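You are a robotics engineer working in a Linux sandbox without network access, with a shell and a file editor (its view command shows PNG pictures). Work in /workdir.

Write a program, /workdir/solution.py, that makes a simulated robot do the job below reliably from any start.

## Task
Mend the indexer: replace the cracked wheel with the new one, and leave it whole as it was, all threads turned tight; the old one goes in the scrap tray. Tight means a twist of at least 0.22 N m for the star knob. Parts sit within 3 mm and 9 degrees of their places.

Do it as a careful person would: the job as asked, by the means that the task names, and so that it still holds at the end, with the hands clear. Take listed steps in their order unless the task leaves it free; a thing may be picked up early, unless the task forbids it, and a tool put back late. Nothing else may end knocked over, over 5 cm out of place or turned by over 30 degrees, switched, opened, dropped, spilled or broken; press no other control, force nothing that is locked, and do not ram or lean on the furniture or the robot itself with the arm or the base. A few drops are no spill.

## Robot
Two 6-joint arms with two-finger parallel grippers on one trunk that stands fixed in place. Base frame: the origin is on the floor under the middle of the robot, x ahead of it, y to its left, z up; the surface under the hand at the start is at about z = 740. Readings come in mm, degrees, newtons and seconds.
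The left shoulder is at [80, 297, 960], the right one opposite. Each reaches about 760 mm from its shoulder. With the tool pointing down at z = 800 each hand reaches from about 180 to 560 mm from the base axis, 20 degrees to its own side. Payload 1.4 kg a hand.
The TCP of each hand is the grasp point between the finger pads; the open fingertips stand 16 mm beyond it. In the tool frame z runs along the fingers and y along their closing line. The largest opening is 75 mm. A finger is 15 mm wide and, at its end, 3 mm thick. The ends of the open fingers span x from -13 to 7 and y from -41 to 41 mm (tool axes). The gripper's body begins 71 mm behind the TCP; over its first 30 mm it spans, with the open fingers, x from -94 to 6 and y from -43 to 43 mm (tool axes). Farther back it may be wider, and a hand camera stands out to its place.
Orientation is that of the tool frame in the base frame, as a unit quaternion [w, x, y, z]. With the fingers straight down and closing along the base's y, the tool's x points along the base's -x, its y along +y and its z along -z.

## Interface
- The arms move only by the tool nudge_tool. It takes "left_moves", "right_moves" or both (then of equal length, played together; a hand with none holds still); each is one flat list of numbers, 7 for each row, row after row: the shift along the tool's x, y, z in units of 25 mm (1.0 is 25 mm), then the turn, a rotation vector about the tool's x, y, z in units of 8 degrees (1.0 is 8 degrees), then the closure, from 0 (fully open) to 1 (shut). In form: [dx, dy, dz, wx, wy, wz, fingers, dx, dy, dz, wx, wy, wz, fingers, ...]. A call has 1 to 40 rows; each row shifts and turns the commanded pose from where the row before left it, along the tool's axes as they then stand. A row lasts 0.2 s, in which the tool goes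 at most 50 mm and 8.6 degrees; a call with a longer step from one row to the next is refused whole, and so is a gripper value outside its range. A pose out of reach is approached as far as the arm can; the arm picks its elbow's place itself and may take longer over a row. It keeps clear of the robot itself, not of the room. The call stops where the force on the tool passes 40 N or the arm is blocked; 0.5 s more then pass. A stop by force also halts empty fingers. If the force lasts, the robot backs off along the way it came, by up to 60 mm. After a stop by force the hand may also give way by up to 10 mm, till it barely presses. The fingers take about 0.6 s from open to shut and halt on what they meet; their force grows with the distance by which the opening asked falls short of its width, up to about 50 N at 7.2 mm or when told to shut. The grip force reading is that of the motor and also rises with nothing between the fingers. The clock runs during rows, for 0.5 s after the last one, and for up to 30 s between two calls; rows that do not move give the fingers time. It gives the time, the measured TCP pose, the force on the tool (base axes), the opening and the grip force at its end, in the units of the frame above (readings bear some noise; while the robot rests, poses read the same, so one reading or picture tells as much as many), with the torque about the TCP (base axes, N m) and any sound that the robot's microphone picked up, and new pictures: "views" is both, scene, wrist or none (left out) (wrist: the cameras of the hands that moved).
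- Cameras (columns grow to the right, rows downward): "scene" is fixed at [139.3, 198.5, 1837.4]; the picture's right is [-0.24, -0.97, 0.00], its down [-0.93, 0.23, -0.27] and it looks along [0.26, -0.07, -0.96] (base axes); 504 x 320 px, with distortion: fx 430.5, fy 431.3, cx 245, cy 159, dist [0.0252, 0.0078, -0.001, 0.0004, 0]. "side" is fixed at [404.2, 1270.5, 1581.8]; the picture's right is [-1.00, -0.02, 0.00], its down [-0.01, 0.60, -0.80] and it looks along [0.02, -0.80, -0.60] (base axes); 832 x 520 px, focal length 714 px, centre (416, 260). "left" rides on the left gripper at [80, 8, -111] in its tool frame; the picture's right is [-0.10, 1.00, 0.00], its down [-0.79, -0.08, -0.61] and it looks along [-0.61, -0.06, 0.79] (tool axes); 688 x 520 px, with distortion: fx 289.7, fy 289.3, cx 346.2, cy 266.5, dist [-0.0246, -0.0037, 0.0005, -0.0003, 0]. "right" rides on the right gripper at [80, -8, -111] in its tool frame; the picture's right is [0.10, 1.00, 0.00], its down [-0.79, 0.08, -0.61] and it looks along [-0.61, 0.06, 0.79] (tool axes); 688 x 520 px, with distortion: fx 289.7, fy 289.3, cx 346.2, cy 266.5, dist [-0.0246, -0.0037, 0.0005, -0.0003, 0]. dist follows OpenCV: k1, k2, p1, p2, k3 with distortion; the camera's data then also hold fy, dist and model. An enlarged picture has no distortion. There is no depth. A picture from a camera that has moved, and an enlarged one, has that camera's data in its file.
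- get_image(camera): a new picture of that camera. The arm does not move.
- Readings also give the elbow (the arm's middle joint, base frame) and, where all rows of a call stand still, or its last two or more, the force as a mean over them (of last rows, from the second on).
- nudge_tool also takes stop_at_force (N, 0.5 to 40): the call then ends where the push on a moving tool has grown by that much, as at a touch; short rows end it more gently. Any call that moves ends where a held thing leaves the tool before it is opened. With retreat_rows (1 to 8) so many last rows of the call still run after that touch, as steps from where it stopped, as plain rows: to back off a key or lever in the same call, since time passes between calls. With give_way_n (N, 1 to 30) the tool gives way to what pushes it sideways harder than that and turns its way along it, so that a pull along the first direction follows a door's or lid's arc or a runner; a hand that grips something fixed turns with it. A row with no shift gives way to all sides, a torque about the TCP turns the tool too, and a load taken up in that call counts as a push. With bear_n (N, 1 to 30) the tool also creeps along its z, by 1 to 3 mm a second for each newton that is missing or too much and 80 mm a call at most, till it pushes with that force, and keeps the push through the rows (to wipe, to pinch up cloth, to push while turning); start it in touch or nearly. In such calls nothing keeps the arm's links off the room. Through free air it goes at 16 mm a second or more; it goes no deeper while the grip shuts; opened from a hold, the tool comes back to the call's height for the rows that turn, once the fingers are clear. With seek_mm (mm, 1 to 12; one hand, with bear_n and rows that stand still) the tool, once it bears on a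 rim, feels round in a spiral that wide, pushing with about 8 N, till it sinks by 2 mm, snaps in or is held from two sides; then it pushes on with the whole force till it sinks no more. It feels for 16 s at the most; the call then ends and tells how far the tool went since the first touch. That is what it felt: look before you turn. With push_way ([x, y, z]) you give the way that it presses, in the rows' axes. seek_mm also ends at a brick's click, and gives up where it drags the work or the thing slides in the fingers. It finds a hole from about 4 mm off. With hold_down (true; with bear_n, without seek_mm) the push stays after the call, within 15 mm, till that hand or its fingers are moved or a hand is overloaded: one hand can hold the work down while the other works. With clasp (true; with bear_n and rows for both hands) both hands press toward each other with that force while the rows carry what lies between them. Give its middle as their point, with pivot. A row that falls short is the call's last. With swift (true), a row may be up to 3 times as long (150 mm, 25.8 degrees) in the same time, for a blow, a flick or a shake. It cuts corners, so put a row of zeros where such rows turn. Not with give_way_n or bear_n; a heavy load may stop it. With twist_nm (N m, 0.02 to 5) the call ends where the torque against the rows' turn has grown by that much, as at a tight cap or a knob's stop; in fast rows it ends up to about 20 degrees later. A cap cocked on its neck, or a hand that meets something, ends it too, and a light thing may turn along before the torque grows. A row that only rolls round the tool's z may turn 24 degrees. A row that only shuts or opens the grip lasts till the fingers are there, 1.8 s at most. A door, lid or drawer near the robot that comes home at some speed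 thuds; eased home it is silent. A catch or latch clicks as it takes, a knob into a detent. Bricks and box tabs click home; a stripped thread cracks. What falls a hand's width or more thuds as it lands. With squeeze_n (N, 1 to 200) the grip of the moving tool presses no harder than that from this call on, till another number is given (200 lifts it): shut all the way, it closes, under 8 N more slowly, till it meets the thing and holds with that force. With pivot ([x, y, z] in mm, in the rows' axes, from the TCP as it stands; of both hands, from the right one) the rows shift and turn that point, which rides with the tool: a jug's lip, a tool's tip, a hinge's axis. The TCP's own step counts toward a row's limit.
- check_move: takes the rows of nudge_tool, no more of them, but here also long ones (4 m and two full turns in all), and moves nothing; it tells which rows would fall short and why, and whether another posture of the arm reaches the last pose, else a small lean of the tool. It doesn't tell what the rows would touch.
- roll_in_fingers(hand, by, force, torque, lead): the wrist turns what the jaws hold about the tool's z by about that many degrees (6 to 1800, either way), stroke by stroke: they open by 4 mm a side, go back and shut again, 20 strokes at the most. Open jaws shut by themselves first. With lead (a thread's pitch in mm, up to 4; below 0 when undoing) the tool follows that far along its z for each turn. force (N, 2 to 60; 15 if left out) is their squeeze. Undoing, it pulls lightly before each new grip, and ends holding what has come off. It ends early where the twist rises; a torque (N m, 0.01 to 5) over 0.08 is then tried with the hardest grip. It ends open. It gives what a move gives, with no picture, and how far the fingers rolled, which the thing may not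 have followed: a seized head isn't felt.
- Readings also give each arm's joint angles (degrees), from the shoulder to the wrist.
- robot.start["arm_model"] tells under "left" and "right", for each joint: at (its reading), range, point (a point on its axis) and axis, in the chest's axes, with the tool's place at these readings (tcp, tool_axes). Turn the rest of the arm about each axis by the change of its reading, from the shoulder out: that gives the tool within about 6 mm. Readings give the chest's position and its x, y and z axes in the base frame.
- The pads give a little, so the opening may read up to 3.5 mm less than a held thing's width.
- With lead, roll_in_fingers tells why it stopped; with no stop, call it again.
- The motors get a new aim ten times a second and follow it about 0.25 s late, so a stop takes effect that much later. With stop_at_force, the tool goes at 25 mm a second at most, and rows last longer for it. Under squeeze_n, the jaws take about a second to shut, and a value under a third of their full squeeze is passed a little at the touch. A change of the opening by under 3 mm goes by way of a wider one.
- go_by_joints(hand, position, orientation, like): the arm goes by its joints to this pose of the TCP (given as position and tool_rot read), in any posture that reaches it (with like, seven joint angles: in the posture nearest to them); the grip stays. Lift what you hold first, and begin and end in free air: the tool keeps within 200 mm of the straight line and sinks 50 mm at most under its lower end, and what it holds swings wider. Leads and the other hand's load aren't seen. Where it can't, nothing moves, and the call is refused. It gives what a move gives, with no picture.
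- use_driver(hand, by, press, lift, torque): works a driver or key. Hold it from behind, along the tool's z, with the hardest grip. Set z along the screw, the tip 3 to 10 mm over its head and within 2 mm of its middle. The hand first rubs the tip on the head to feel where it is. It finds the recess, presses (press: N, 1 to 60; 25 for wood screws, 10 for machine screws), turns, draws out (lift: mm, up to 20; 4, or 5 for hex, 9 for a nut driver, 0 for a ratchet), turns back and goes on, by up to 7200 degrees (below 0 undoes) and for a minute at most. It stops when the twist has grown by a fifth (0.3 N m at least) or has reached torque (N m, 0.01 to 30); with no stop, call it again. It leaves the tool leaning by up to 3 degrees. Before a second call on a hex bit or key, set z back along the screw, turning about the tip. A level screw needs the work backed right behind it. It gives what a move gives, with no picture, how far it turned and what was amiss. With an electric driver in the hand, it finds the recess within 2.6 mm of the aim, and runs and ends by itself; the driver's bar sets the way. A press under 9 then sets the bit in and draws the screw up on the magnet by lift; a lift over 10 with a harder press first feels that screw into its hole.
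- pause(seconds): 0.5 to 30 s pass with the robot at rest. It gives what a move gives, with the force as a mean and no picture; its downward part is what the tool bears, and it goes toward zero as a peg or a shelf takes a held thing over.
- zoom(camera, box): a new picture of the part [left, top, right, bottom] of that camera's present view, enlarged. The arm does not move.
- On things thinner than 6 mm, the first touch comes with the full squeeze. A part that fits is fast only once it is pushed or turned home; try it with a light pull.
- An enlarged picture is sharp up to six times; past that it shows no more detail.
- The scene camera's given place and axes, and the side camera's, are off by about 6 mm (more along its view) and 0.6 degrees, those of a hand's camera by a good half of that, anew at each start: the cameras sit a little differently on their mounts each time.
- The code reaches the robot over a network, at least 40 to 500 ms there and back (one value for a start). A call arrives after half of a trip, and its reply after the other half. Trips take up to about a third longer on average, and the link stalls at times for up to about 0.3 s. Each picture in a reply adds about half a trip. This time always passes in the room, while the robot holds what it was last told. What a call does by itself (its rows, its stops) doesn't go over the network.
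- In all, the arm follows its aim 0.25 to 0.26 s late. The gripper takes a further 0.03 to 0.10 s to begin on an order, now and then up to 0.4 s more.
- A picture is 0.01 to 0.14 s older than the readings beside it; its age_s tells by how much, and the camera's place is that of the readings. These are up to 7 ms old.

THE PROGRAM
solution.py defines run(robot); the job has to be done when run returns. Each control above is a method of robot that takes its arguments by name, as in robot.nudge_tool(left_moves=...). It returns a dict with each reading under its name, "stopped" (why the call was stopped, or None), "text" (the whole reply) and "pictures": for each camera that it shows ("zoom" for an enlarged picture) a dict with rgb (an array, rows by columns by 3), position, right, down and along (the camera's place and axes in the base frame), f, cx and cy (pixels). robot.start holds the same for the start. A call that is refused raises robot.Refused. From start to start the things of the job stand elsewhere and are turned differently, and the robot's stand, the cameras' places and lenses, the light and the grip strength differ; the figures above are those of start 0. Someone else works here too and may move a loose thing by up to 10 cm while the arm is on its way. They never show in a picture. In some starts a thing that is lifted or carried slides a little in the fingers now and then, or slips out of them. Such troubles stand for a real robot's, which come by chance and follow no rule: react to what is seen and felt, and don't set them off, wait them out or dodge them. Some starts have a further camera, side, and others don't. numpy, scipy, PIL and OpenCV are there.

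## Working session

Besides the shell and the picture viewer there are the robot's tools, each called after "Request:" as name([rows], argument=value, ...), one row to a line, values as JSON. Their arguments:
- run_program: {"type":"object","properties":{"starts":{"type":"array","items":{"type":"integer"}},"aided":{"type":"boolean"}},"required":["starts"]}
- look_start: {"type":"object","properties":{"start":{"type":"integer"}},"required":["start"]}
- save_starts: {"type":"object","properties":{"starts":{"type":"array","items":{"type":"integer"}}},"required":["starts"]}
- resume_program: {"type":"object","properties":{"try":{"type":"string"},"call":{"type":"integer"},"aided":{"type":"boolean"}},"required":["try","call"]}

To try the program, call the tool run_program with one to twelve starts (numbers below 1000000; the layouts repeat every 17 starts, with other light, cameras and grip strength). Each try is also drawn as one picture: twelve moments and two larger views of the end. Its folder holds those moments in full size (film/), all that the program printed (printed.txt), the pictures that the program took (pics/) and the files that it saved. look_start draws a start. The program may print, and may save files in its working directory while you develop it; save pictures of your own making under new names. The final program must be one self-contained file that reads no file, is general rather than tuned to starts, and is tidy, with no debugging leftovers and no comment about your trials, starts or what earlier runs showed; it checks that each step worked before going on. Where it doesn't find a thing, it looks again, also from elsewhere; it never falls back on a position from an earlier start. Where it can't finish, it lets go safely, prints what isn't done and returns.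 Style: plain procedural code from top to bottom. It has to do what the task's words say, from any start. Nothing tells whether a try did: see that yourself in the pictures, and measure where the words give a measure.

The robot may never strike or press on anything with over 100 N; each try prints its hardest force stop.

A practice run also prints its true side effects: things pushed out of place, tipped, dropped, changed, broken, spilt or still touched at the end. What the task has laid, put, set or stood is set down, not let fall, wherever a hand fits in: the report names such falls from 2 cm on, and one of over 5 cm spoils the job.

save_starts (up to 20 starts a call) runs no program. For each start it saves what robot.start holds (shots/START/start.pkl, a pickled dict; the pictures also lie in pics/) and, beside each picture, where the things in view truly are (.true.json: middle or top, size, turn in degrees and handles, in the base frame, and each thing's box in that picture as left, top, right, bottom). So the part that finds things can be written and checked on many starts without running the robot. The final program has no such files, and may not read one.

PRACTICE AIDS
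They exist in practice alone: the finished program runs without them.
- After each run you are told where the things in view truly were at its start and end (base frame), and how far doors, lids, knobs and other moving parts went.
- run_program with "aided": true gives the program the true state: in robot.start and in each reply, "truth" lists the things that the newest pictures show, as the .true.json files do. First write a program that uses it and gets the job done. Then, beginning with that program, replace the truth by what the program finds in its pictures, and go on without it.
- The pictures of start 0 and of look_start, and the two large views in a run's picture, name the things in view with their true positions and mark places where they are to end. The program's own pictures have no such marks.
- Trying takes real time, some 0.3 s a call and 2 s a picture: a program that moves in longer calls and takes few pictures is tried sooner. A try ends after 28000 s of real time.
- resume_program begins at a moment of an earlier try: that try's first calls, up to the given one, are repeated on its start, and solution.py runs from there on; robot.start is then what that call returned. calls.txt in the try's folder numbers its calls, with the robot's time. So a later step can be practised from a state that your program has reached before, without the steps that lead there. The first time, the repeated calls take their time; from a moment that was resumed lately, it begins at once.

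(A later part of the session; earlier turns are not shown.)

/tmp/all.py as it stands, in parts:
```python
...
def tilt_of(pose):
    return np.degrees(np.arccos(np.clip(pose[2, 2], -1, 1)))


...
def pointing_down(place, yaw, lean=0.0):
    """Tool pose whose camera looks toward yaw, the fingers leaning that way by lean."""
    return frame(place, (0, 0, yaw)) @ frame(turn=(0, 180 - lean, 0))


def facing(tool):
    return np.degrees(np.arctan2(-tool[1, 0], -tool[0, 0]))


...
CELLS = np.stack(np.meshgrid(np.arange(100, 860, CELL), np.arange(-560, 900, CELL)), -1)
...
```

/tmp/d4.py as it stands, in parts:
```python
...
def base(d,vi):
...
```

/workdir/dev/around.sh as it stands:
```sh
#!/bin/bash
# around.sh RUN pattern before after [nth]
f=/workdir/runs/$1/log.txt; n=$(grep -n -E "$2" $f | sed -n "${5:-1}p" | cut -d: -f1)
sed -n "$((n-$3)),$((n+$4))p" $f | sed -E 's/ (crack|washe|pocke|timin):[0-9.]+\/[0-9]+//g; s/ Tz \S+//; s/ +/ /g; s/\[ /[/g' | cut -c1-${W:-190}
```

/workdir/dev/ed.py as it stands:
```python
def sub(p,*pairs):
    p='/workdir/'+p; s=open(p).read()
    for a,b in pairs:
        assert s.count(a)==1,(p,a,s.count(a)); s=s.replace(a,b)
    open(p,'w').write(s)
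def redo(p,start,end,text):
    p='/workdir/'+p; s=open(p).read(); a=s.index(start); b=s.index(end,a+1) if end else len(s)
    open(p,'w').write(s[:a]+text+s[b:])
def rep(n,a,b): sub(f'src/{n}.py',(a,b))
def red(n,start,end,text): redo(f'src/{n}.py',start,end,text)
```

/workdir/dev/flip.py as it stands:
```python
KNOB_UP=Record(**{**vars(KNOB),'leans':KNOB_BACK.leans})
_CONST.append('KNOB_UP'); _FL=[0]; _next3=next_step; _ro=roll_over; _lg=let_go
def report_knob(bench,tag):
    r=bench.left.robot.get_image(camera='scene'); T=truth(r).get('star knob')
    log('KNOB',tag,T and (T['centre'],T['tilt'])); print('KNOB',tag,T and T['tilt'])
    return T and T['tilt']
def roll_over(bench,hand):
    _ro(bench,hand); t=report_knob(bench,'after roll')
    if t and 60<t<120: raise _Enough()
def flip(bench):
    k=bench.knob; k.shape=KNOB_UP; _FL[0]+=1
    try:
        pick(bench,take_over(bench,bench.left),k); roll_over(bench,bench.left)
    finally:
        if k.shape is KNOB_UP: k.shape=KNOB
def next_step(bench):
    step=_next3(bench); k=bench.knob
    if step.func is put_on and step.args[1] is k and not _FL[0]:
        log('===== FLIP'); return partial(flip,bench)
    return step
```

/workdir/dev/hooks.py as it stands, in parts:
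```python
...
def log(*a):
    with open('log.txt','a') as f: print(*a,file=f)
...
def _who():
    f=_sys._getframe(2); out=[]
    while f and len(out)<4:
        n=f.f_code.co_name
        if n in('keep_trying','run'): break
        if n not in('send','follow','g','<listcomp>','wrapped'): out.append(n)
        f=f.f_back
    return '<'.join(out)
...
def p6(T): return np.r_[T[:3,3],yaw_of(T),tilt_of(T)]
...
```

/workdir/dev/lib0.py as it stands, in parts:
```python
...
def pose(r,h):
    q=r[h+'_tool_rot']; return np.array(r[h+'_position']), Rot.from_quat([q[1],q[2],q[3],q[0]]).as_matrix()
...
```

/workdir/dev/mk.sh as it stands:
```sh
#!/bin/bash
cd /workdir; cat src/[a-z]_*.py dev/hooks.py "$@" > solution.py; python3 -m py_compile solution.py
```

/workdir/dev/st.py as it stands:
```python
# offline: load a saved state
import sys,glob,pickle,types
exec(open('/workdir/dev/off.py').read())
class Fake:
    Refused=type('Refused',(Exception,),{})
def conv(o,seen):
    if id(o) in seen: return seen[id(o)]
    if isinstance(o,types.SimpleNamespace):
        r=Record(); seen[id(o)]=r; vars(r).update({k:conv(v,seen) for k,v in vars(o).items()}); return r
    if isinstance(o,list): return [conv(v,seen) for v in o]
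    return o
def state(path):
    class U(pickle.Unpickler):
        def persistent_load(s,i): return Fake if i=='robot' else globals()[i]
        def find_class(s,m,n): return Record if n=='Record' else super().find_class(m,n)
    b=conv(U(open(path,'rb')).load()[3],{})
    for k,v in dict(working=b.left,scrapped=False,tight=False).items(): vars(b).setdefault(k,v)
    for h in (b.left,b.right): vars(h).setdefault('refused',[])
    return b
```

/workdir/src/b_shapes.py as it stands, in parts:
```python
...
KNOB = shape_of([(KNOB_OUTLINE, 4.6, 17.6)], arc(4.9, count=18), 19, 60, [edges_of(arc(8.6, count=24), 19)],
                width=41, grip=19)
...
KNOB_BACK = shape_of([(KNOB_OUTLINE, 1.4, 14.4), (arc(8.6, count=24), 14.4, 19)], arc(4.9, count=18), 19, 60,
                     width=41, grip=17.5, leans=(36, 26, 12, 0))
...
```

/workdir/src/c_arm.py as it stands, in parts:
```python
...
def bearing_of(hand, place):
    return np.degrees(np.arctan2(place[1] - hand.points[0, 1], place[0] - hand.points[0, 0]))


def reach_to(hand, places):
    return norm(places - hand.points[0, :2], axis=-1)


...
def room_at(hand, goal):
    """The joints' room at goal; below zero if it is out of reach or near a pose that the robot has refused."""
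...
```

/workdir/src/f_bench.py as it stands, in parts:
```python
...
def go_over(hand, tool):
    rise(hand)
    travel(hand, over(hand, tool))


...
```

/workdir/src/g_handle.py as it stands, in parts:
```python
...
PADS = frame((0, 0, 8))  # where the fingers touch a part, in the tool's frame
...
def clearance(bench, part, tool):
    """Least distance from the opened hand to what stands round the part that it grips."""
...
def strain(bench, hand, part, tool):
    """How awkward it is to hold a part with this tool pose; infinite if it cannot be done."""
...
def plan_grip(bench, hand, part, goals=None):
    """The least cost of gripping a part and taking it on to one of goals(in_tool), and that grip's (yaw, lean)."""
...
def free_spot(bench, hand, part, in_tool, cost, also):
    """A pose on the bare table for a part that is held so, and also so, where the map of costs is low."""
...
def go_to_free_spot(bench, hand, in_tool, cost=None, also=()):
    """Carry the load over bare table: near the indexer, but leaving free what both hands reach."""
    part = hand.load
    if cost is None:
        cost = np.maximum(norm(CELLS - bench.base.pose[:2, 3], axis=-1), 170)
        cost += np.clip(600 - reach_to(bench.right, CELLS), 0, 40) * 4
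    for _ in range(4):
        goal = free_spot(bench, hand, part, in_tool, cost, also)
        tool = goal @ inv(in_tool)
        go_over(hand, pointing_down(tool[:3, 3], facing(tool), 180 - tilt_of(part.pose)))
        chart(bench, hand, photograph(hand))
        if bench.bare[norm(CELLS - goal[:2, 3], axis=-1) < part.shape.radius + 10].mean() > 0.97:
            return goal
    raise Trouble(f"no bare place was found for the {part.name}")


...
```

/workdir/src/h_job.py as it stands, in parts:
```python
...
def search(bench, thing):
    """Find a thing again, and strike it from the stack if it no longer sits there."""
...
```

```bash
cd /workdir && python3 - <<'E'
import sys; sys.path.insert(0,'dev')
from ed import *
rep('g_handle','''        tool = goal @ inv(in_tool)
        go_over(hand, pointing_down(tool[:3, 3], facing(tool), 180 - tilt_of(part.pose)))
''','''        go_over(hand, goal @ inv(in_tool))
''')
E
cat > /tmp/t4.py <<'E'
exec(open('/workdir/dev/st.py').read())
import re,time
KNOB_UP=KNOB
for d in sorted(glob.glob('/workdir/runs/029_*')):
    L=open(d+'/log.txt').read(); m=re.search(r'STATE (\d+) call \d+\n===== put_on star',L)
    if not m: continue
    b=state(f'{d}/state{m[1]}.pkl'); h=b.left; k=b.knob; k.shape=KNOB_BACK; t0=time.time()
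    g=plan_grip(b,h,k); k.held=True
    tool,again=(pointing_down((0,0,16),0,lean)@inv(PADS) for lean in (-34,40))
    cost=np.maximum(norm(CELLS-b.base.pose[:2,3],axis=-1),170)+np.clip(600-reach_to(b.right,CELLS),0,40)*4
    try:
        s=free_spot(b,h,k,inv(tool),cost,[inv(again)])
        print(d[-2:],g,p6(s),'bearing',round(bearing_of(h,s[:2,3])),'reach',reach_to(h,s[:2,3]).round(),[(round(strain(b,h,k,s@t),1),round(room_at(h,s@t)),round(clearance(b,k,s@t))) for t in (tool,again)],round(time.time()-t0,1))
    except Trouble as e: print(d[-2:],g,e)
E
python3 /tmp/t4.py
```

```text
70 (np.float64(0.0054722592501161675), (45, 36)) [332. 420. 740.  60.   0.] bearing 24 reach 297.0 [(0.0, 15, 24), (0.0, 21, 24)] 1.1
71 (np.float64(0.005506554696764283), (120, 36)) [332. 284. 740.  15.   0.] bearing -3 reach 273.0 [(0.0, 18, 24), (np.float64(0.1), 9, 22)] 0.6
72 (np.float64(0.003528808308335556), (105, 36)) [276. 280. 740.  75.   0.] bearing -5 reach 217.0 [(0.0, 46, 24), (0.0, 12, 24)] 1.2
73 (np.float64(0.9086844873830603), (60, 36)) [272. 352. 740.  60.   0.] bearing 14 reach 218.0 [(0.0, 32, 24), (np.float64(0.1), 9, 20)] 0.6
74 (np.float64(0.004619065656544308), (90, 36)) [488. 388. 740. 105.   0.] bearing 12 reach 437.0 [(0.0, 26, 24), (np.float64(0.4), 9, 23)] 1.2
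75 (np.float64(0.015871501580515337), (60, 36)) [380. 360. 740. -30.   0.] bearing 11 reach 326.0 [(np.float64(2.1), 14, 17), (0.0, 27, 24)] 0.8
76 (np.float64(0.00599713383486403), (225, 36)) [344. 296. 740.  15.   0.] bearing -1 reach 284.0 [(np.float64(0.0), 14, 24), (0.0, 11, 24)] 0.5
78 (np.float64(0.01565741421268797), (150, 36)) [340. 340. 740.  15.   0.] bearing 8 reach 283.0 [(np.float64(0.2), 13, 24), (0.0, 12, 23)] 0.5
79 (np.float64(0.0023787612933904257), (90, 36)) [452. 368. 740.  90.   0.] bearing 10 reach 398.0 [(0.0, 26, 24), (0.0, 28, 24)] 1.0
80 (np.float64(1.5063797830945853), (0, 36)) [300. 308. 740.  45.   0.] bearing 2 reach 240.0 [(0.0, 29, 24), (0.0, 11, 21)] 1.1
```

```bash
cd /workdir && cat >> dev/hooks.py <<'E'
_follow=follow
def follow(hand,path,free=True,**o):
    j0,a0,f0=hand.joints,hand.aim,hand.friction; r=_follow(hand,path,free,**o)
    with open('follow.txt','a') as f: print(hand.robot.n,hand.name[0],int(free),len(path),*np.round(np.r_[j0,a0,f0,path[-1],hand.joints,hand.aim],3),file=f)
    return r
E
sed -i "s/if n not in('send','follow',/if n not in('send','follow','_follow',/" dev/hooks.py; dev/mk.sh dev/flip.py
```

```text
(no output)
```

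Request:
run_program(starts=[82,83,84,2017,2008,81,76,72,80,85,86,88], aided=true)

```text
start 82: the program ran to its end; ended at 1114 s after 675 calls; force stops 0; side effects: none; picture: runs/031_start82/film.png
truly, at the start (base frame, mm): indexer base middle [402.0, 105.0, 806.0], turned -53.0 degrees; new wheel middle [381.0, 442.0, 753.0], turned 23.0 degrees; pocket wheel middle [402.0, 105.0, 830.0], turned -53.0 degrees; timing cam middle [402.0, 105.0, 845.0], turned -53.0 degrees; clamp washer middle [402.0, 105.0, 854.0], turned -53.0 degrees; star knob middle [402.0, 105.0, 867.0], turned -53.0 degrees; cracked wheel middle [402.0, 105.0, 799.0], turned -53.0 degrees; scrap tray top [548.0, -239.0, 744.0], turned -93.0 degrees; spares tray middle [389.0, 421.0, 745.0], turned -118.0 degrees; scrap tray middle [548.0, -239.0, 754.0], turned -93.0 degrees
truly, at the end (base frame, mm): indexer base middle [402.0, 106.0, 806.0], turned -53.0 degrees; new wheel middle [402.0, 106.0, 799.0], turned -144.0 degrees; pocket wheel middle [402.0, 105.0, 830.0], turned -57.0 degrees; timing cam middle [402.0, 106.0, 844.0], turned -59.0 degrees; clamp washer middle [402.0, 106.0, 853.0], turned -95.0 degrees; star knob middle [402.0, 106.0, 867.0], turned 173.0 degrees; cracked wheel middle [540.0, -242.0, 753.0], turned -105.0 degrees; scrap tray top [548.0, -239.0, 744.0], turned -93.0 degrees; spares tray middle [389.0, 421.0, 745.0], turned -118.0 degrees; scrap tray middle [548.0, -239.0, 754.0], turned -93.0 degrees
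Trouble: the washer is not where it was
KNOB after roll 180
Trouble: the left hand falls short of [293. 306. 775.]
KNOB after roll 0
The indexer is mended.

start 83: the program ran to its end; ended at 1087 s after 629 calls; force stops 0; side effects: none; picture: runs/031_start83/film.png
truly, at the start (base frame, mm): indexer base middle [342.0, 44.0, 806.0], turned -41.0 degrees; new wheel middle [462.0, 282.0, 753.0], turned 167.0 degrees; pocket wheel middle [342.0, 44.0, 830.0], turned -41.0 degrees; timing cam middle [342.0, 44.0, 845.0], turned -41.0 degrees; clamp washer middle [342.0, 44.0, 854.0], turned -41.0 degrees; star knob middle [342.0, 44.0, 867.0], turned -41.0 degrees; cracked wheel middle [342.0, 44.0, 799.0], turned -41.0 degrees; scrap tray top [414.0, -280.0, 744.0], turned -70.0 degrees; scrap tray middle [414.0, -280.0, 754.0], turned -70.0 degrees; spares tray middle [461.0, 310.0, 745.0], turned -102.0 degrees
truly, at the end (base frame, mm): indexer base middle [342.0, 44.0, 806.0], turned -41.0 degrees; new wheel middle [342.0, 44.0, 799.0], turned 49.0 degrees; pocket wheel middle [342.0, 44.0, 830.0], turned -44.0 degrees; timing cam middle [342.0, 44.0, 844.0], turned -46.0 degrees; clamp washer middle [343.0, 44.0, 853.0], turned -38.0 degrees; star knob middle [342.0, 44.0, 867.0], turned 81.0 degrees; cracked wheel middle [416.0, -280.0, 753.0], turned -180.0 degrees; scrap tray top [414.0, -280.0, 744.0], turned -70.0 degrees; scrap tray middle [414.0, -280.0, 754.0], turned -70.0 degrees; spares tray middle [461.0, 310.0, 745.0], turned -102.0 degrees
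Trouble: the fingers missed the star knob
The indexer is mended.

start 84: the program ran to its end; ended at 992 s after 591 calls; force stops 0; side effects: none; picture: runs/031_start84/film.png
truly, at the start (base frame, mm): indexer base middle [390.0, 54.0, 806.0], turned -122.0 degrees; new wheel middle [498.0, 310.0, 753.0], turned -52.0 degrees; pocket wheel middle [390.0, 54.0, 830.0], turned -122.0 degrees; timing cam middle [390.0, 54.0, 845.0], turned -122.0 degrees; clamp washer middle [390.0, 54.0, 854.0], turned -122.0 degrees; star knob middle [390.0, 54.0, 867.0], turned -122.0 degrees; cracked wheel middle [390.0, 54.0, 799.0], turned -122.0 degrees; scrap tray top [474.0, -224.0, 744.0], turned -57.0 degrees; scrap tray middle [474.0, -224.0, 754.0], turned -57.0 degrees; spares tray middle [511.0, 331.0, 745.0], turned -94.0 degrees
truly, at the end (base frame, mm): indexer base middle [390.0, 54.0, 806.0], turned -122.0 degrees; new wheel middle [390.0, 54.0, 799.0], turned 148.0 degrees; pocket wheel middle [390.0, 54.0, 830.0], turned -126.0 degrees; timing cam middle [390.0, 54.0, 844.0], turned -126.0 degrees; clamp washer middle [389.0, 54.0, 853.0], turned 155.0 degrees; star knob middle [390.0, 54.0, 867.0], turned 75.0 degrees; cracked wheel middle [479.0, -224.0, 753.0], turned 106.0 degrees; scrap tray top [474.0, -224.0, 744.0], turned -57.0 degrees; spares tray middle [511.0, 331.0, 745.0], turned -94.0 degrees; scrap tray middle [474.0, -224.0, 754.0], turned -57.0 degrees
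Trouble: the left hand falls short of [310. 242. 791.]
The indexer is mended.

start 2017: the program ran to its end; ended at 1155 s after 570 calls; force stops 0; side effects: none; picture: runs/031_start2017/film.png
truly, at the start (base frame, mm): indexer base middle [426.0, 139.0, 806.0], turned -90.0 degrees; new wheel middle [557.0, 444.0, 753.0], turned -108.0 degrees; pocket wheel middle [426.0, 139.0, 830.0], turned -90.0 degrees; timing cam middle [426.0, 139.0, 845.0], turned -90.0 degrees; clamp washer middle [426.0, 139.0, 854.0], turned -90.0 degrees; star knob middle [426.0, 139.0, 867.0], turned -90.0 degrees; cracked wheel middle [426.0, 139.0, 799.0], turned -90.0 degrees; scrap tray top [506.0, -186.0, 744.0], turned -91.0 degrees; scrap tray middle [506.0, -186.0, 754.0], turned -91.0 degrees
truly, at the end (base frame, mm): indexer base middle [426.0, 139.0, 806.0], turned -90.0 degrees; new wheel middle [426.0, 140.0, 799.0], turned 0.0 degrees; pocket wheel middle [426.0, 139.0, 830.0], turned -90.0 degrees; timing cam middle [426.0, 139.0, 845.0], turned -90.0 degrees; clamp washer middle [425.0, 139.0, 854.0], turned -120.0 degrees; star knob middle [344.0, 298.0, 760.0], turned -77.0 degrees; cracked wheel middle [506.0, -189.0, 753.0], turned -60.0 degrees; scrap tray top [506.0, -186.0, 744.0], turned -91.0 degrees; spares tray middle [536.0, 477.0, 745.0], turned -113.0 degrees; scrap tray middle [506.0, -186.0, 754.0], turned -91.0 degrees
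KNOB after roll 180
KNOB after roll 90
CALL BUDGET USED UP

start 2008: the program ran to its end; ended at 1039 s after 653 calls; force stops 0; side effects: none; picture: runs/031_start2008/film.png
truly, at the start (base frame, mm): indexer base middle [361.0, 176.0, 806.0], turned -61.0 degrees; new wheel middle [400.0, 571.0, 753.0], turned 19.0 degrees; pocket wheel middle [361.0, 176.0, 830.0], turned -61.0 degrees; timing cam middle [361.0, 176.0, 845.0], turned -61.0 degrees; clamp washer middle [361.0, 176.0, 854.0], turned -61.0 degrees; star knob middle [361.0, 176.0, 867.0], turned -61.0 degrees; cracked wheel middle [361.0, 176.0, 799.0], turned -61.0 degrees; scrap tray top [387.0, -55.0, 744.0], turned -95.0 degrees; scrap tray middle [387.0, -55.0, 754.0], turned -95.0 degrees; spares tray middle [400.0, 550.0, 745.0], turned -121.0 degrees
truly, at the end (base frame, mm): indexer base middle [361.0, 176.0, 806.0], turned -61.0 degrees; new wheel middle [361.0, 176.0, 799.0], turned -62.0 degrees; pocket wheel middle [361.0, 176.0, 830.0], turned -64.0 degrees; timing cam middle [361.0, 176.0, 844.0], turned -67.0 degrees; clamp washer middle [361.0, 176.0, 853.0], turned -10.0 degrees; star knob middle [361.0, 176.0, 867.0], turned 123.0 degrees; cracked wheel middle [394.0, -53.0, 753.0], turned 44.0 degrees; scrap tray top [387.0, -55.0, 744.0], turned -95.0 degrees; spares tray middle [400.0, 550.0, 745.0], turned -121.0 degrees; scrap tray middle [387.0, -55.0, 754.0], turned -95.0 degrees
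KNOB after roll 180
KNOB after roll 0
The indexer is mended.

start 81: the program ran to its end; ended at 1589 s after 840 calls; force stops 0; side effects: none; picture: runs/031_start81/film.png
truly, at the start (base frame, mm): indexer base middle [358.0, 26.0, 806.0], turned -141.0 degrees; new wheel middle [351.0, 265.0, 753.0], turned 15.0 degrees; pocket wheel middle [358.0, 26.0, 830.0], turned -141.0 degrees; timing cam middle [358.0, 26.0, 845.0], turned -141.0 degrees; clamp washer middle [358.0, 26.0, 854.0], turned -141.0 degrees; star knob middle [358.0, 26.0, 867.0], turned -141.0 degrees; cracked wheel middle [358.0, 26.0, 799.0], turned -141.0 degrees; scrap tray top [406.0, -250.0, 744.0], turned -79.0 degrees; scrap tray middle [406.0, -250.0, 754.0], turned -79.0 degrees; spares tray middle [384.0, 263.0, 745.0], turned -78.0 degrees; indexer leaflet middle [664.0, -6.0, 873.0], turned -88.0 degrees
truly, at the end (base frame, mm): indexer base middle [358.0, 26.0, 806.0], turned -141.0 degrees; new wheel middle [357.0, 26.0, 799.0], turned 38.0 degrees; pocket wheel middle [358.0, 26.0, 830.0], turned -144.0 degrees; timing cam middle [358.0, 26.0, 844.0], turned -147.0 degrees; clamp washer middle [358.0, 27.0, 853.0], turned -176.0 degrees; star knob middle [358.0, 26.0, 867.0], turned 77.0 degrees; cracked wheel middle [402.0, -254.0, 753.0], turned 74.0 degrees; scrap tray top [406.0, -250.0, 744.0], turned -79.0 degrees; spares tray middle [384.0, 263.0, 745.0], turned -78.0 degrees; scrap tray middle [406.0, -250.0, 754.0], turned -79.0 degrees
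Trouble: the spacer is not on its seat
Trouble: the washer is not on its seat
KNOB after roll 180
KNOB after roll 180
KNOB after roll 0
The indexer is mended.

start 76: the program ran to its end; ended at 1551 s after 783 calls; force stops 0; side effects: none; picture: runs/031_start76/film.png
truly, at the start (base frame, mm): indexer base middle [481.0, 110.0, 806.0], turned -124.0 degrees; new wheel middle [571.0, 470.0, 753.0], turned -77.0 degrees; wheel spacer middle [481.0, 110.0, 815.0], turned -124.0 degrees; pocket wheel middle [481.0, 110.0, 830.0], turned -124.0 degrees; timing cam middle [481.0, 110.0, 845.0], turned -124.0 degrees; clamp washer middle [481.0, 110.0, 854.0], turned -124.0 degrees; star knob middle [481.0, 110.0, 867.0], turned -124.0 degrees; cracked wheel middle [481.0, 110.0, 799.0], turned -124.0 degrees; scrap tray top [550.0, -134.0, 744.0], turned -73.0 degrees; scrap tray middle [550.0, -134.0, 754.0], turned -73.0 degrees; spares tray middle [572.0, 478.0, 745.0], turned -55.0 degrees
truly, at the end (base frame, mm): indexer base middle [481.0, 110.0, 806.0], turned -124.0 degrees; new wheel middle [481.0, 110.0, 799.0], turned -125.0 degrees; wheel spacer middle [480.0, 111.0, 815.0], turned 133.0 degrees; pocket wheel middle [481.0, 111.0, 830.0], turned -126.0 degrees; timing cam middle [481.0, 110.0, 844.0], turned -128.0 degrees; clamp washer middle [481.0, 111.0, 853.0], turned -22.0 degrees; star knob middle [481.0, 110.0, 867.0], turned -21.0 degrees; cracked wheel middle [548.0, -141.0, 753.0], turned 165.0 degrees; scrap tray top [550.0, -134.0, 744.0], turned -73.0 degrees; spares tray middle [572.0, 478.0, 745.0], turned -55.0 degrees; scrap tray middle [550.0, -134.0, 754.0], turned -73.0 degrees
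KNOB after roll 180
KNOB after roll 180
KNOB after roll 0
Trouble: the star knob slipped out of the left hand
The indexer is mended.

start 72: the program ran to its end; ended at 1050 s after 661 calls; force stops 0; side effects: none; picture: runs/031_start72/film.png
truly, at the start (base frame, mm): indexer base middle [416.0, 225.0, 806.0], turned -105.0 degrees; new wheel middle [386.0, 460.0, 753.0], turned 32.0 degrees; pocket wheel middle [416.0, 225.0, 830.0], turned -105.0 degrees; timing cam middle [416.0, 225.0, 845.0], turned -105.0 degrees; clamp washer middle [416.0, 225.0, 854.0], turned -105.0 degrees; star knob middle [416.0, 225.0, 867.0], turned -105.0 degrees; cracked wheel middle [416.0, 225.0, 799.0], turned -105.0 degrees; scrap tray top [358.0, -46.0, 744.0], turned -97.0 degrees; scrap tray middle [358.0, -46.0, 754.0], turned -97.0 degrees; spares tray middle [380.0, 487.0, 745.0], turned -61.0 degrees
truly, at the end (base frame, mm): indexer base middle [416.0, 225.0, 806.0], turned -105.0 degrees; new wheel middle [416.0, 225.0, 799.0], turned 165.0 degrees; pocket wheel middle [416.0, 225.0, 830.0], turned -108.0 degrees; timing cam middle [416.0, 225.0, 844.0], turned -110.0 degrees; clamp washer middle [416.0, 225.0, 853.0], turned -143.0 degrees; star knob middle [416.0, 225.0, 867.0], turned 109.0 degrees; cracked wheel middle [349.0, -43.0, 753.0], turned -135.0 degrees; scrap tray top [358.0, -46.0, 744.0], turned -97.0 degrees; spares tray middle [380.0, 487.0, 745.0], turned -61.0 degrees; scrap tray middle [358.0, -46.0, 754.0], turned -97.0 degrees
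KNOB after roll 180
KNOB after roll 0
The indexer is mended.

start 80: the program ran to its end; ended at 1186 s after 713 calls; force stops 0; side effects: none; picture: runs/031_start80/film.png
truly, at the start (base frame, mm): indexer base middle [426.0, 52.0, 806.0], turned -44.0 degrees; new wheel middle [401.0, 329.0, 753.0], turned 158.0 degrees; pocket wheel middle [426.0, 52.0, 830.0], turned -44.0 degrees; timing cam middle [426.0, 52.0, 845.0], turned -44.0 degrees; clamp washer middle [426.0, 52.0, 854.0], turned -44.0 degrees; star knob middle [426.0, 52.0, 867.0], turned -44.0 degrees; cracked wheel middle [426.0, 52.0, 799.0], turned -44.0 degrees; scrap tray top [407.0, -219.0, 744.0], turned -105.0 degrees; scrap tray middle [407.0, -219.0, 754.0], turned -105.0 degrees; spares tray middle [428.0, 309.0, 745.0], turned -80.0 degrees
truly, at the end (base frame, mm): indexer base middle [426.0, 52.0, 806.0], turned -45.0 degrees; new wheel middle [426.0, 52.0, 799.0], turned 45.0 degrees; pocket wheel middle [426.0, 52.0, 830.0], turned -48.0 degrees; timing cam middle [426.0, 52.0, 844.0], turned -50.0 degrees; clamp washer middle [426.0, 52.0, 853.0], turned -126.0 degrees; star knob middle [426.0, 52.0, 867.0], turned -111.0 degrees; cracked wheel middle [405.0, -224.0, 753.0], turned -75.0 degrees; scrap tray top [407.0, -219.0, 744.0], turned -105.0 degrees; spares tray middle [428.0, 309.0, 745.0], turned -80.0 degrees; scrap tray middle [407.0, -219.0, 754.0], turned -105.0 degrees
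KNOB after roll 180
Trouble: the left hand falls short of [287. 162. 761.]
Trouble: the left hand falls short of [300. 173. 797.]
KNOB after roll 0
The indexer is mended.

start 85: the program ran to its end; ended at 1105 s after 657 calls; force stops 0; side effects: none; picture: runs/031_start85/film.png
truly, at the start (base frame, mm): indexer base middle [424.0, 162.0, 806.0], turned -104.0 degrees; new wheel middle [401.0, 530.0, 753.0], turned -135.0 degrees; pocket wheel middle [424.0, 162.0, 830.0], turned -104.0 degrees; timing cam middle [424.0, 162.0, 845.0], turned -104.0 degrees; clamp washer middle [424.0, 162.0, 854.0], turned -104.0 degrees; star knob middle [424.0, 162.0, 867.0], turned -104.0 degrees; cracked wheel middle [424.0, 162.0, 799.0], turned -104.0 degrees; scrap tray top [449.0, -80.0, 744.0], turned -88.0 degrees; scrap tray middle [449.0, -80.0, 754.0], turned -88.0 degrees; spares tray middle [426.0, 502.0, 745.0], turned -100.0 degrees; indexer leaflet middle [717.0, 188.0, 873.0], turned -108.0 degrees
truly, at the end (base frame, mm): indexer base middle [424.0, 162.0, 806.0], turned -104.0 degrees; new wheel middle [424.0, 162.0, 799.0], turned 76.0 degrees; pocket wheel middle [424.0, 162.0, 830.0], turned -106.0 degrees; timing cam middle [424.0, 162.0, 844.0], turned -109.0 degrees; clamp washer middle [423.0, 162.0, 853.0], turned -23.0 degrees; star knob middle [424.0, 162.0, 867.0], turned 95.0 degrees; cracked wheel middle [443.0, -79.0, 753.0], turned -136.0 degrees; scrap tray top [449.0, -80.0, 744.0], turned -88.0 degrees; spares tray middle [426.0, 502.0, 745.0], turned -100.0 degrees; scrap tray middle [449.0, -80.0, 754.0], turned -88.0 degrees
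Trouble: the spacer is not where it was
KNOB after roll 180
KNOB after roll 0
The indexer is mended.

start 86: the program ran to its end; ended at 1059 s after 626 calls; force stops 0; side effects: none; picture: runs/031_start86/film.png
truly, at the start (base frame, mm): indexer base middle [349.0, 62.0, 806.0], turned -91.0 degrees; new wheel middle [366.0, 245.0, 749.0], turned 38.0 degrees; pocket wheel middle [349.0, 62.0, 830.0], turned -91.0 degrees; timing cam middle [349.0, 62.0, 845.0], turned -91.0 degrees; clamp washer middle [349.0, 62.0, 854.0], turned -91.0 degrees; star knob middle [349.0, 62.0, 867.0], turned -91.0 degrees; cracked wheel middle [349.0, 62.0, 799.0], turned -91.0 degrees; scrap tray top [399.0, -202.0, 744.0], turned -87.0 degrees; scrap tray middle [399.0, -202.0, 754.0], turned -87.0 degrees; spares tray middle [368.0, 413.0, 745.0], turned -82.0 degrees
truly, at the end (base frame, mm): indexer base middle [349.0, 61.0, 806.0], turned -91.0 degrees; new wheel middle [349.0, 62.0, 799.0], turned -91.0 degrees; pocket wheel middle [349.0, 61.0, 830.0], turned -94.0 degrees; timing cam middle [349.0, 61.0, 844.0], turned -96.0 degrees; clamp washer middle [349.0, 61.0, 853.0], turned -143.0 degrees; star knob middle [349.0, 61.0, 867.0], turned 140.0 degrees; cracked wheel middle [400.0, -211.0, 753.0], turned 120.0 degrees; scrap tray top [399.0, -202.0, 744.0], turned -87.0 degrees; spares tray middle [368.0, 413.0, 745.0], turned -82.0 degrees; scrap tray middle [399.0, -202.0, 754.0], turned -87.0 degrees
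Trouble: the pocket wheel is not where it was
Trouble: the fingers missed the star knob
The indexer is mended.

start 88: the program ran to its end; ended at 988 s after 534 calls; force stops 0; side effects: none; picture: runs/031_start88/film.png
truly, at the start (base frame, mm): indexer base middle [459.0, 99.0, 806.0], turned -127.0 degrees; new wheel middle [515.0, 463.0, 753.0], turned -54.0 degrees; pocket wheel middle [459.0, 99.0, 830.0], turned -127.0 degrees; timing cam middle [459.0, 99.0, 845.0], turned -127.0 degrees; clamp washer middle [459.0, 99.0, 854.0], turned -127.0 degrees; star knob middle [459.0, 99.0, 867.0], turned -127.0 degrees; cracked wheel middle [459.0, 99.0, 799.0], turned -127.0 degrees; scrap tray top [467.0, -145.0, 744.0], turned -86.0 degrees; scrap tray middle [467.0, -145.0, 754.0], turned -86.0 degrees
truly, at the end (base frame, mm): indexer base middle [459.0, 99.0, 806.0], turned -127.0 degrees; new wheel middle [459.0, 99.0, 799.0], turned 53.0 degrees; pocket wheel middle [459.0, 99.0, 830.0], turned -127.0 degrees; timing cam middle [458.0, 99.0, 845.0], turned -127.0 degrees; clamp washer middle [459.0, 99.0, 854.0], turned 166.0 degrees; star knob middle [428.0, 259.0, 760.0], turned 152.0 degrees; cracked wheel middle [469.0, -153.0, 753.0], turned -165.0 degrees; scrap tray top [467.0, -146.0, 744.0], turned -86.0 degrees; spares tray middle [539.0, 470.0, 745.0], turned -81.0 degrees; scrap tray middle [467.0, -146.0, 754.0], turned -86.0 degrees; indexer leaflet middle [810.0, 230.0, 873.0], turned -79.0 degrees; carrier body middle [665.0, 352.0, 427.0], turned -90.0 degrees; empty test tube middle [665.0, 112.0, 447.0], turned -90.0 degrees; marker ring middle [665.0, 248.0, 414.0], turned -90.0 degrees
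KNOB after roll 180
KNOB after roll 90
CALL BUDGET USED UP
```

```bash
cd /workdir; for s in 2017 88 76; do W=120 dev/around.sh 031_start$s 'KNOB after' 14 0 2 | cut -c1-120 | sed 's/<roll_over//g'; echo; done
```

```text
c556 t=1126.9 l set_gap<put_on [318.9 298.8 798.7] yaw 15 lean 33.9 F [-4.2, 0.0, 1.4] gap 39.1 
c557 t=1130.2 l move<put_on [341. 304.9 768.6] yaw 15 lean 35.4 F [-6.2, -0.9, 3.8] gap 39.1 
c558 t=1131.4 l let_go<put_on [341.2 304.4 769. ] yaw 15 lean 35.3 F [-3.2, -0.9, 2.1] gap 39.1 
c559 t=1132.8 l set_gap<let_go [341.6 304.1 769.2] yaw 15 lean 35.3 F [-2.5, -1.1, 0.9] gap 59.4 
c560 t=1136.6 l move<put_on [327.9 301.1 773.1] yaw 15 lean 37.7 F [3.0, 0.8, -2.4] gap 59.4 
c561 t=1138.0 l move<settle [331. 302.7 767.6] yaw 15 lean 38.3 F [-1.5, 0.1, 3.4] gap 59.4 
c562 t=1139.5 l move<settle [332.6 301.1 769. ] yaw 15 lean 38.6 F [0.8, 0.5, -3.3] gap 59.4 
c563 t=1141.5 l set_gap<grasp [333.6 301.2 769.9] yaw 15 lean 38.9 F [0.2, 0.5, 0.8] gap 38.3 
c564 t=1145.5 l move<put_on [348.8 303.6 785.4] yaw 15 lean 31.7 F [-6.3, -1.2, 0.7] gap 38.3 
c565 t=1147.2 l set_gap<put_on [347.6 303.1 786.7] yaw 15 lean 32.1 F [-4.6, -1.1, 1.6] gap 39.0 
c566 t=1149.6 l move<put_on [346.7 303. 772.2] yaw 15 lean 32.3 F [-1.9, -0.9, 4.4] gap 39.0 
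c567 t=1150.8 l let_go<put_on [346.8 303.2 773. ] yaw 15 lean 32.3 F [-1.1, -0.5, 0.5] gap 39.0 
c568 t=1152.2 l set_gap<let_go [346.8 303.3 773.1] yaw 15 lean 32.3 F [-1.9, -0.3, 1.6] gap 58.9 
c569 t=1154.3 l move<put_on [345.3 302.7 807. ] yaw 15 lean 33.0 F [-0.2, -0.4, -3.3] gap 58.9 
KNOB after roll ([344.0, 298.0, 760.0], 90)

c520 t=962.3 l set_gap<put_on [420.1 240.4 798.2] yaw 60 lean 34.1 F [-3.3, -0.9, 1.5] gap 40.1 
c521 t=965.3 l move<put_on [430.9 261.8 764.2] yaw 60 lean 34.2 F [-6.2, -1.4, 2.1] gap 40.1 
c522 t=966.4 l let_go<put_on [431. 260.6 764.8] yaw 59 lean 34.2 F [-0.3, -0.8, 0.2] gap 40.1 
c523 t=967.6 l set_gap<let_go [431. 260.8 764.8] yaw 59 lean 34.2 F [-0.7, -0.9, -0.2] gap 59.3 
c524 t=971.3 l move<put_on [423.2 250.5 768.6] yaw 60 lean 38.6 F [0.7, 0.0, 1.9] gap 59.3 
c525 t=972.6 l move<settle [425.3 254.2 763.7] yaw 60 lean 40.1 F [-2.0, 1.6, 2.1] gap 59.3 
c526 t=973.8 l move<settle [426.1 253. 764.4] yaw 60 lean 39.9 F [1.5, 0.3, -3.1] gap 59.3 
c527 t=975.6 l set_gap<grasp [426.4 252.6 764.5] yaw 60 lean 39.8 F [1.4, -0.1, -0.2] gap 36.8 
c528 t=979.5 l move<put_on [434.1 261.1 779.7] yaw 59 lean 31.4 F [-6.0, -2.1, 2.0] gap 36.9 
c529 t=981.0 l set_gap<put_on [434.1 260.5 781.5] yaw 59 lean 31.8 F [-6.5, -1.2, 1.3] gap 37.5 
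c530 t=983.2 l move<put_on [431.6 259.1 760.3] yaw 60 lean 32.4 F [-4.5, -2.0, 3.3] gap 37.5 
c531 t=984.2 l let_go<put_on [431.7 258.6 761.1] yaw 60 lean 32.3 F [-2.0, -0.2, 0.4] gap 37.5 
c532 t=985.4 l set_gap<let_go [431.4 258.8 761.3] yaw 60 lean 32.4 F [-4.7, -0.4, 1.0] gap 59.6 
c533 t=987.3 l move<put_on [427.8 257.6 795.3] yaw 60 lean 33.2 F [0.6, -1.0, -3.7] gap 59.6 
KNOB after roll ([428.0, 259.0, 760.0], 90)

c585 t=1113.7 l move<put_on [348.3 292.7 765.8] yaw 15 lean 34.9 F [-6.0, -1.6, 2.0] gap 39.5 
c586 t=1114.8 l let_go<put_on [348.4 292.3 766.5] yaw 15 lean 34.9 F [4.4, 0.3, 1.2] gap 39.5 
c587 t=1116.1 l set_gap<let_go [348.2 292.3 766.5] yaw 15 lean 35.1 F [3.4, 1.0, -0.5] gap 59.2 
c588 t=1119.8 l move<put_on [334.3 290.5 771. ] yaw 15 lean 38.1 F [3.6, 0.7, -1.5] gap 59.2 
c589 t=1121.1 l move<settle [337.6 291.2 764.6] yaw 15 lean 38.6 F [-0.9, -0.2, 2.9] gap 59.2 
c590 t=1122.4 l move<settle [341.7 288.9 769. ] yaw 15 lean 39.7 F [1.7, 1.3, -2.8] gap 59.2 
c591 t=1123.6 l move<settle [339.7 290.7 765.9] yaw 15 lean 39.1 F [-0.6, -0.6, 3.1] gap 59.2 
c592 t=1125.5 l set_gap<grasp [339.3 290.4 765.4] yaw 15 lean 39.0 F [0.0, 0.1, 2.8] gap 38.3 
c593 t=1129.4 l move<put_on [351.7 292.5 780.1] yaw 15 lean 31.7 F [-5.3, -1.6, 1.5] gap 38.3 
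c594 t=1131.0 l set_gap<put_on [352.2 292.7 781.6] yaw 15 lean 32.0 F [-6.2, -0.5, 1.8] gap 38.9 
c595 t=1133.3 l move<put_on [344.4 290.5 775.9] yaw 15 lean 35.2 F [-4.9, 0.0, 7.5] gap 39.0 
c596 t=1134.3 l let_go<put_on [344.1 289.8 777.2] yaw 15 lean 35.4 F [-1.0, -0.8, 1.4] gap 39.2 
c597 t=1135.6 l set_gap<let_go [344.1 289.9 777.4] yaw 15 lean 35.4 F [-0.2, 0.6, 0.3] gap 59.2 
c598 t=1137.5 l move<put_on [342.7 289.6 809.5] yaw 15 lean 36.4 F [0.1, 0.4, -2.2] gap 59.2 
KNOB after roll ([331.0, 289.0, 750.0], 180)
```

```bash
cd /workdir && W=220 dev/around.sh 031_start81 'TROUBLE the spacer' 9 12 | grep -v tumble; echo;  W=220 dev/around.sh 031_start81 'TROUBLE the washer' 7 1 | grep -v tumble
```

```text
c345 t=648.0 l move<slide_down<thread_on<put_on [356.4 25.2 858.6] yaw 45 lean 2.0 F [-1.0, 0.6, 0.9] gap 27.1 
 fit75 look<check_load<slide_down<thread_on dT [0.14 0.05 0.34 -0.06 -0.03 0.04] space:0.85/88 index:0.84/221 new w:0.83/233 [357.98 25.97 840.27 149.86 0.5 ] in [-1.23 0.02 18.61] ERR [0.7 -0.3 0.3] 0.0 true tilt 2
c348 t=653.0 l move<slide_down<thread_on<put_on [357. 26.1 828. ] yaw 45 lean 2.0 F [3.7, -1.1, 6.8] gap 27.1 
 fit76 look<check_load<slide_down<thread_on dT [-0.38 0.09 -0.22 0.02 0.08 -0.02] space:0.72/70 index:0.81/198 new w:0.87/223 [358.21 27.02 809.06 149.95 0.6 ] in [-1.39 0.08 18.76] ERR [-0. 0.7 0.1] 0.0 true tilt 2
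 fit77 look<check_load<slide_down<thread_on dT [-0.02 -0.01 0.03 -0. 0.01 -0. ] space:0.74/51 index:0.80/198 new w:0.87/223 [360.88 29.27 805.58 150.07 4.59] in [-4.82 -0.12 22.35] ERR [2.3 2.5 -3.4] 0.0 true tilt 2
c351 t=657.1 l let_go<put_on<worked [356.4 26.2 828.6] yaw 45 lean 2.0 F [-0.1, 0.4, 1.7] gap 27.1 
c352 t=658.4 l set_gap<let_go<put_on<worked [356.4 26.2 828.7] yaw 45 lean 2.0 F [-1.6, 0.6, -0.1] gap 47.4 
c353 t=660.0 l move<put_on<worked [355.7 26.9 848.4] yaw 45 lean 1.7 F [0.0, -0.1, -2.7] gap 47.4 
 fit78 look<look_for<put_on<worked dT [-0.09 -0.47 -0.44 -0.02 0.04 -0.02] space:0.78/75 index:0.85/185 new w:0.82/245 [360.76 28.86 805.67 150.08 4.64] ERR [2.2 2.1 -3.4] 0.0 true tilt 0
TROUBLE the spacer is not on its seat
c356 t=664.1 l move<rise<recover<worked [354.9 27.2 915.4] yaw 45 lean 1.8 F [-0.9, -0.2, -2.4] gap 47.4 
STATE 9 call 356
===== set_aside spacer left cpu 85
c357 t=666.0 l travel<go_over<pick<set_aside [360.1 28.2 913.1] yaw 45 lean 4.5 F [-4.0, 3.1, -1.5] gap 47.4 
c358 t=667.0 l set_gap<pick<set_aside<worked [360.2 29.1 913. ] yaw 45 lean 4.8 F [-4.8, 4.0, -1.7] gap 47.4 
c359 t=668.6 l move<pick<set_aside<worked [359. 27.6 865.8] yaw 45 lean 4.7 F [1.1, 0.2, 2.1] gap 47.4 
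 fit79 look<look_for<pick<set_aside dT [0.24 0.53 0.45 -0.02 -0.02 0.08] space:0.78/75 index:0.89/194 new w:0.87/280 [360.55 28.88 805.62 150.07 4.63] ERR [2. 2.2 -3.4] 0.0 true tilt 0
c362 t=672.4 l move<settle<pick<set_aside [360.6 26.4 846.4] yaw 45 lean 4.6 F [0.3, 0.6, 1.9] gap 47.4 
c363 t=674.3 l move<pick<set_aside<worked [360.3 27. 831.6] yaw 45 lean 4.7 F [0.7, 0.0, 1.5] gap 47.4 
 fit80 look<look_for<pick<set_aside dT [0.01 -0.43 -0.29 -0.03 0.02 -0.01] space:0.82/79 index:0.91/171 new w:0.85/242 [360.54 29.16 806.13 150.07 4.32] ERR [2. 2.5 -2.9] 0.0 true tilt 0
c366 t=677.7 l move<settle<pick<set_aside [360. 29. 826.] yaw 45 lean 4.5 F [0.1, -0.5, 2.9] gap 47.4 
c367 t=679.5 l set_gap<grasp<pick<set_aside [359.4 28.6 825.2] yaw 45 lean 4.6 F [-2.7, 2.1, 2.3] gap 27.3 

 fit122 look<check_load<slide_down<thread_on dT [0.17 0.12 0.54 0.01 -0.05 -0.01] index:0.73/127 new w:0.66/76 [357.73 26.69 850.76 -165.09 1.37] in [1.4 -0.01 17.75] ERR [0.4 0.5 -0.2] 0.0 true tilt 3
 fit123 look<check_load<slide_down<thread_on dT [-0.01 0.02 0.07 0.02 0. -0.01] index:0.75/131 new w:0.70/80 [358.63 25.51 849.05 -164.97 4.44] in [0. -0.2 19.62] ERR [1.1 -0.6 -2. ] 0.0 true tilt 3
c531 t=954.6 l let_go<put_on<worked [357.9 26.4 869.2] yaw -45 lean 3.0 F [-1.0, 0.3, -0.1] gap 30.6 
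c532 t=955.8 l set_gap<let_go<put_on<worked [357.8 26.4 869.4] yaw -45 lean 3.1 F [4.2, -3.9, 0.5] gap 50.1 
c533 t=957.5 l move<put_on<worked [358. 25.9 895.2] yaw -45 lean 3.9 F [0.9, -1.1, -1.8] gap 50.1 
 fit124 look<look_for<put_on<worked dT [0.37 0.26 -0.23 0.01 -0.01 -0. ] index:0.78/143 new w:0.69/81 [358.35 25.61 849.43 -165.09 4.11] ERR [0.9 -0.5 -0.6] 0.0 true tilt 0
 fit125 look<look_for<put_on<worked dT [0.02 0.01 -0.01 -0.01 0. -0.02] index:0.78/143 new w:0.66/77 [358.37 25.62 849.4 -165.09 4.11] ERR [0.9 -0.5 -0.6] 0.0 true tilt 0
TROUBLE the washer is not on its seat
c536 t=962.7 l move<rise<recover<worked [358.8 25.5 915.7] yaw -45 lean 4.5 F [0.0, 0.5, -2.2] gap 50.1 
```

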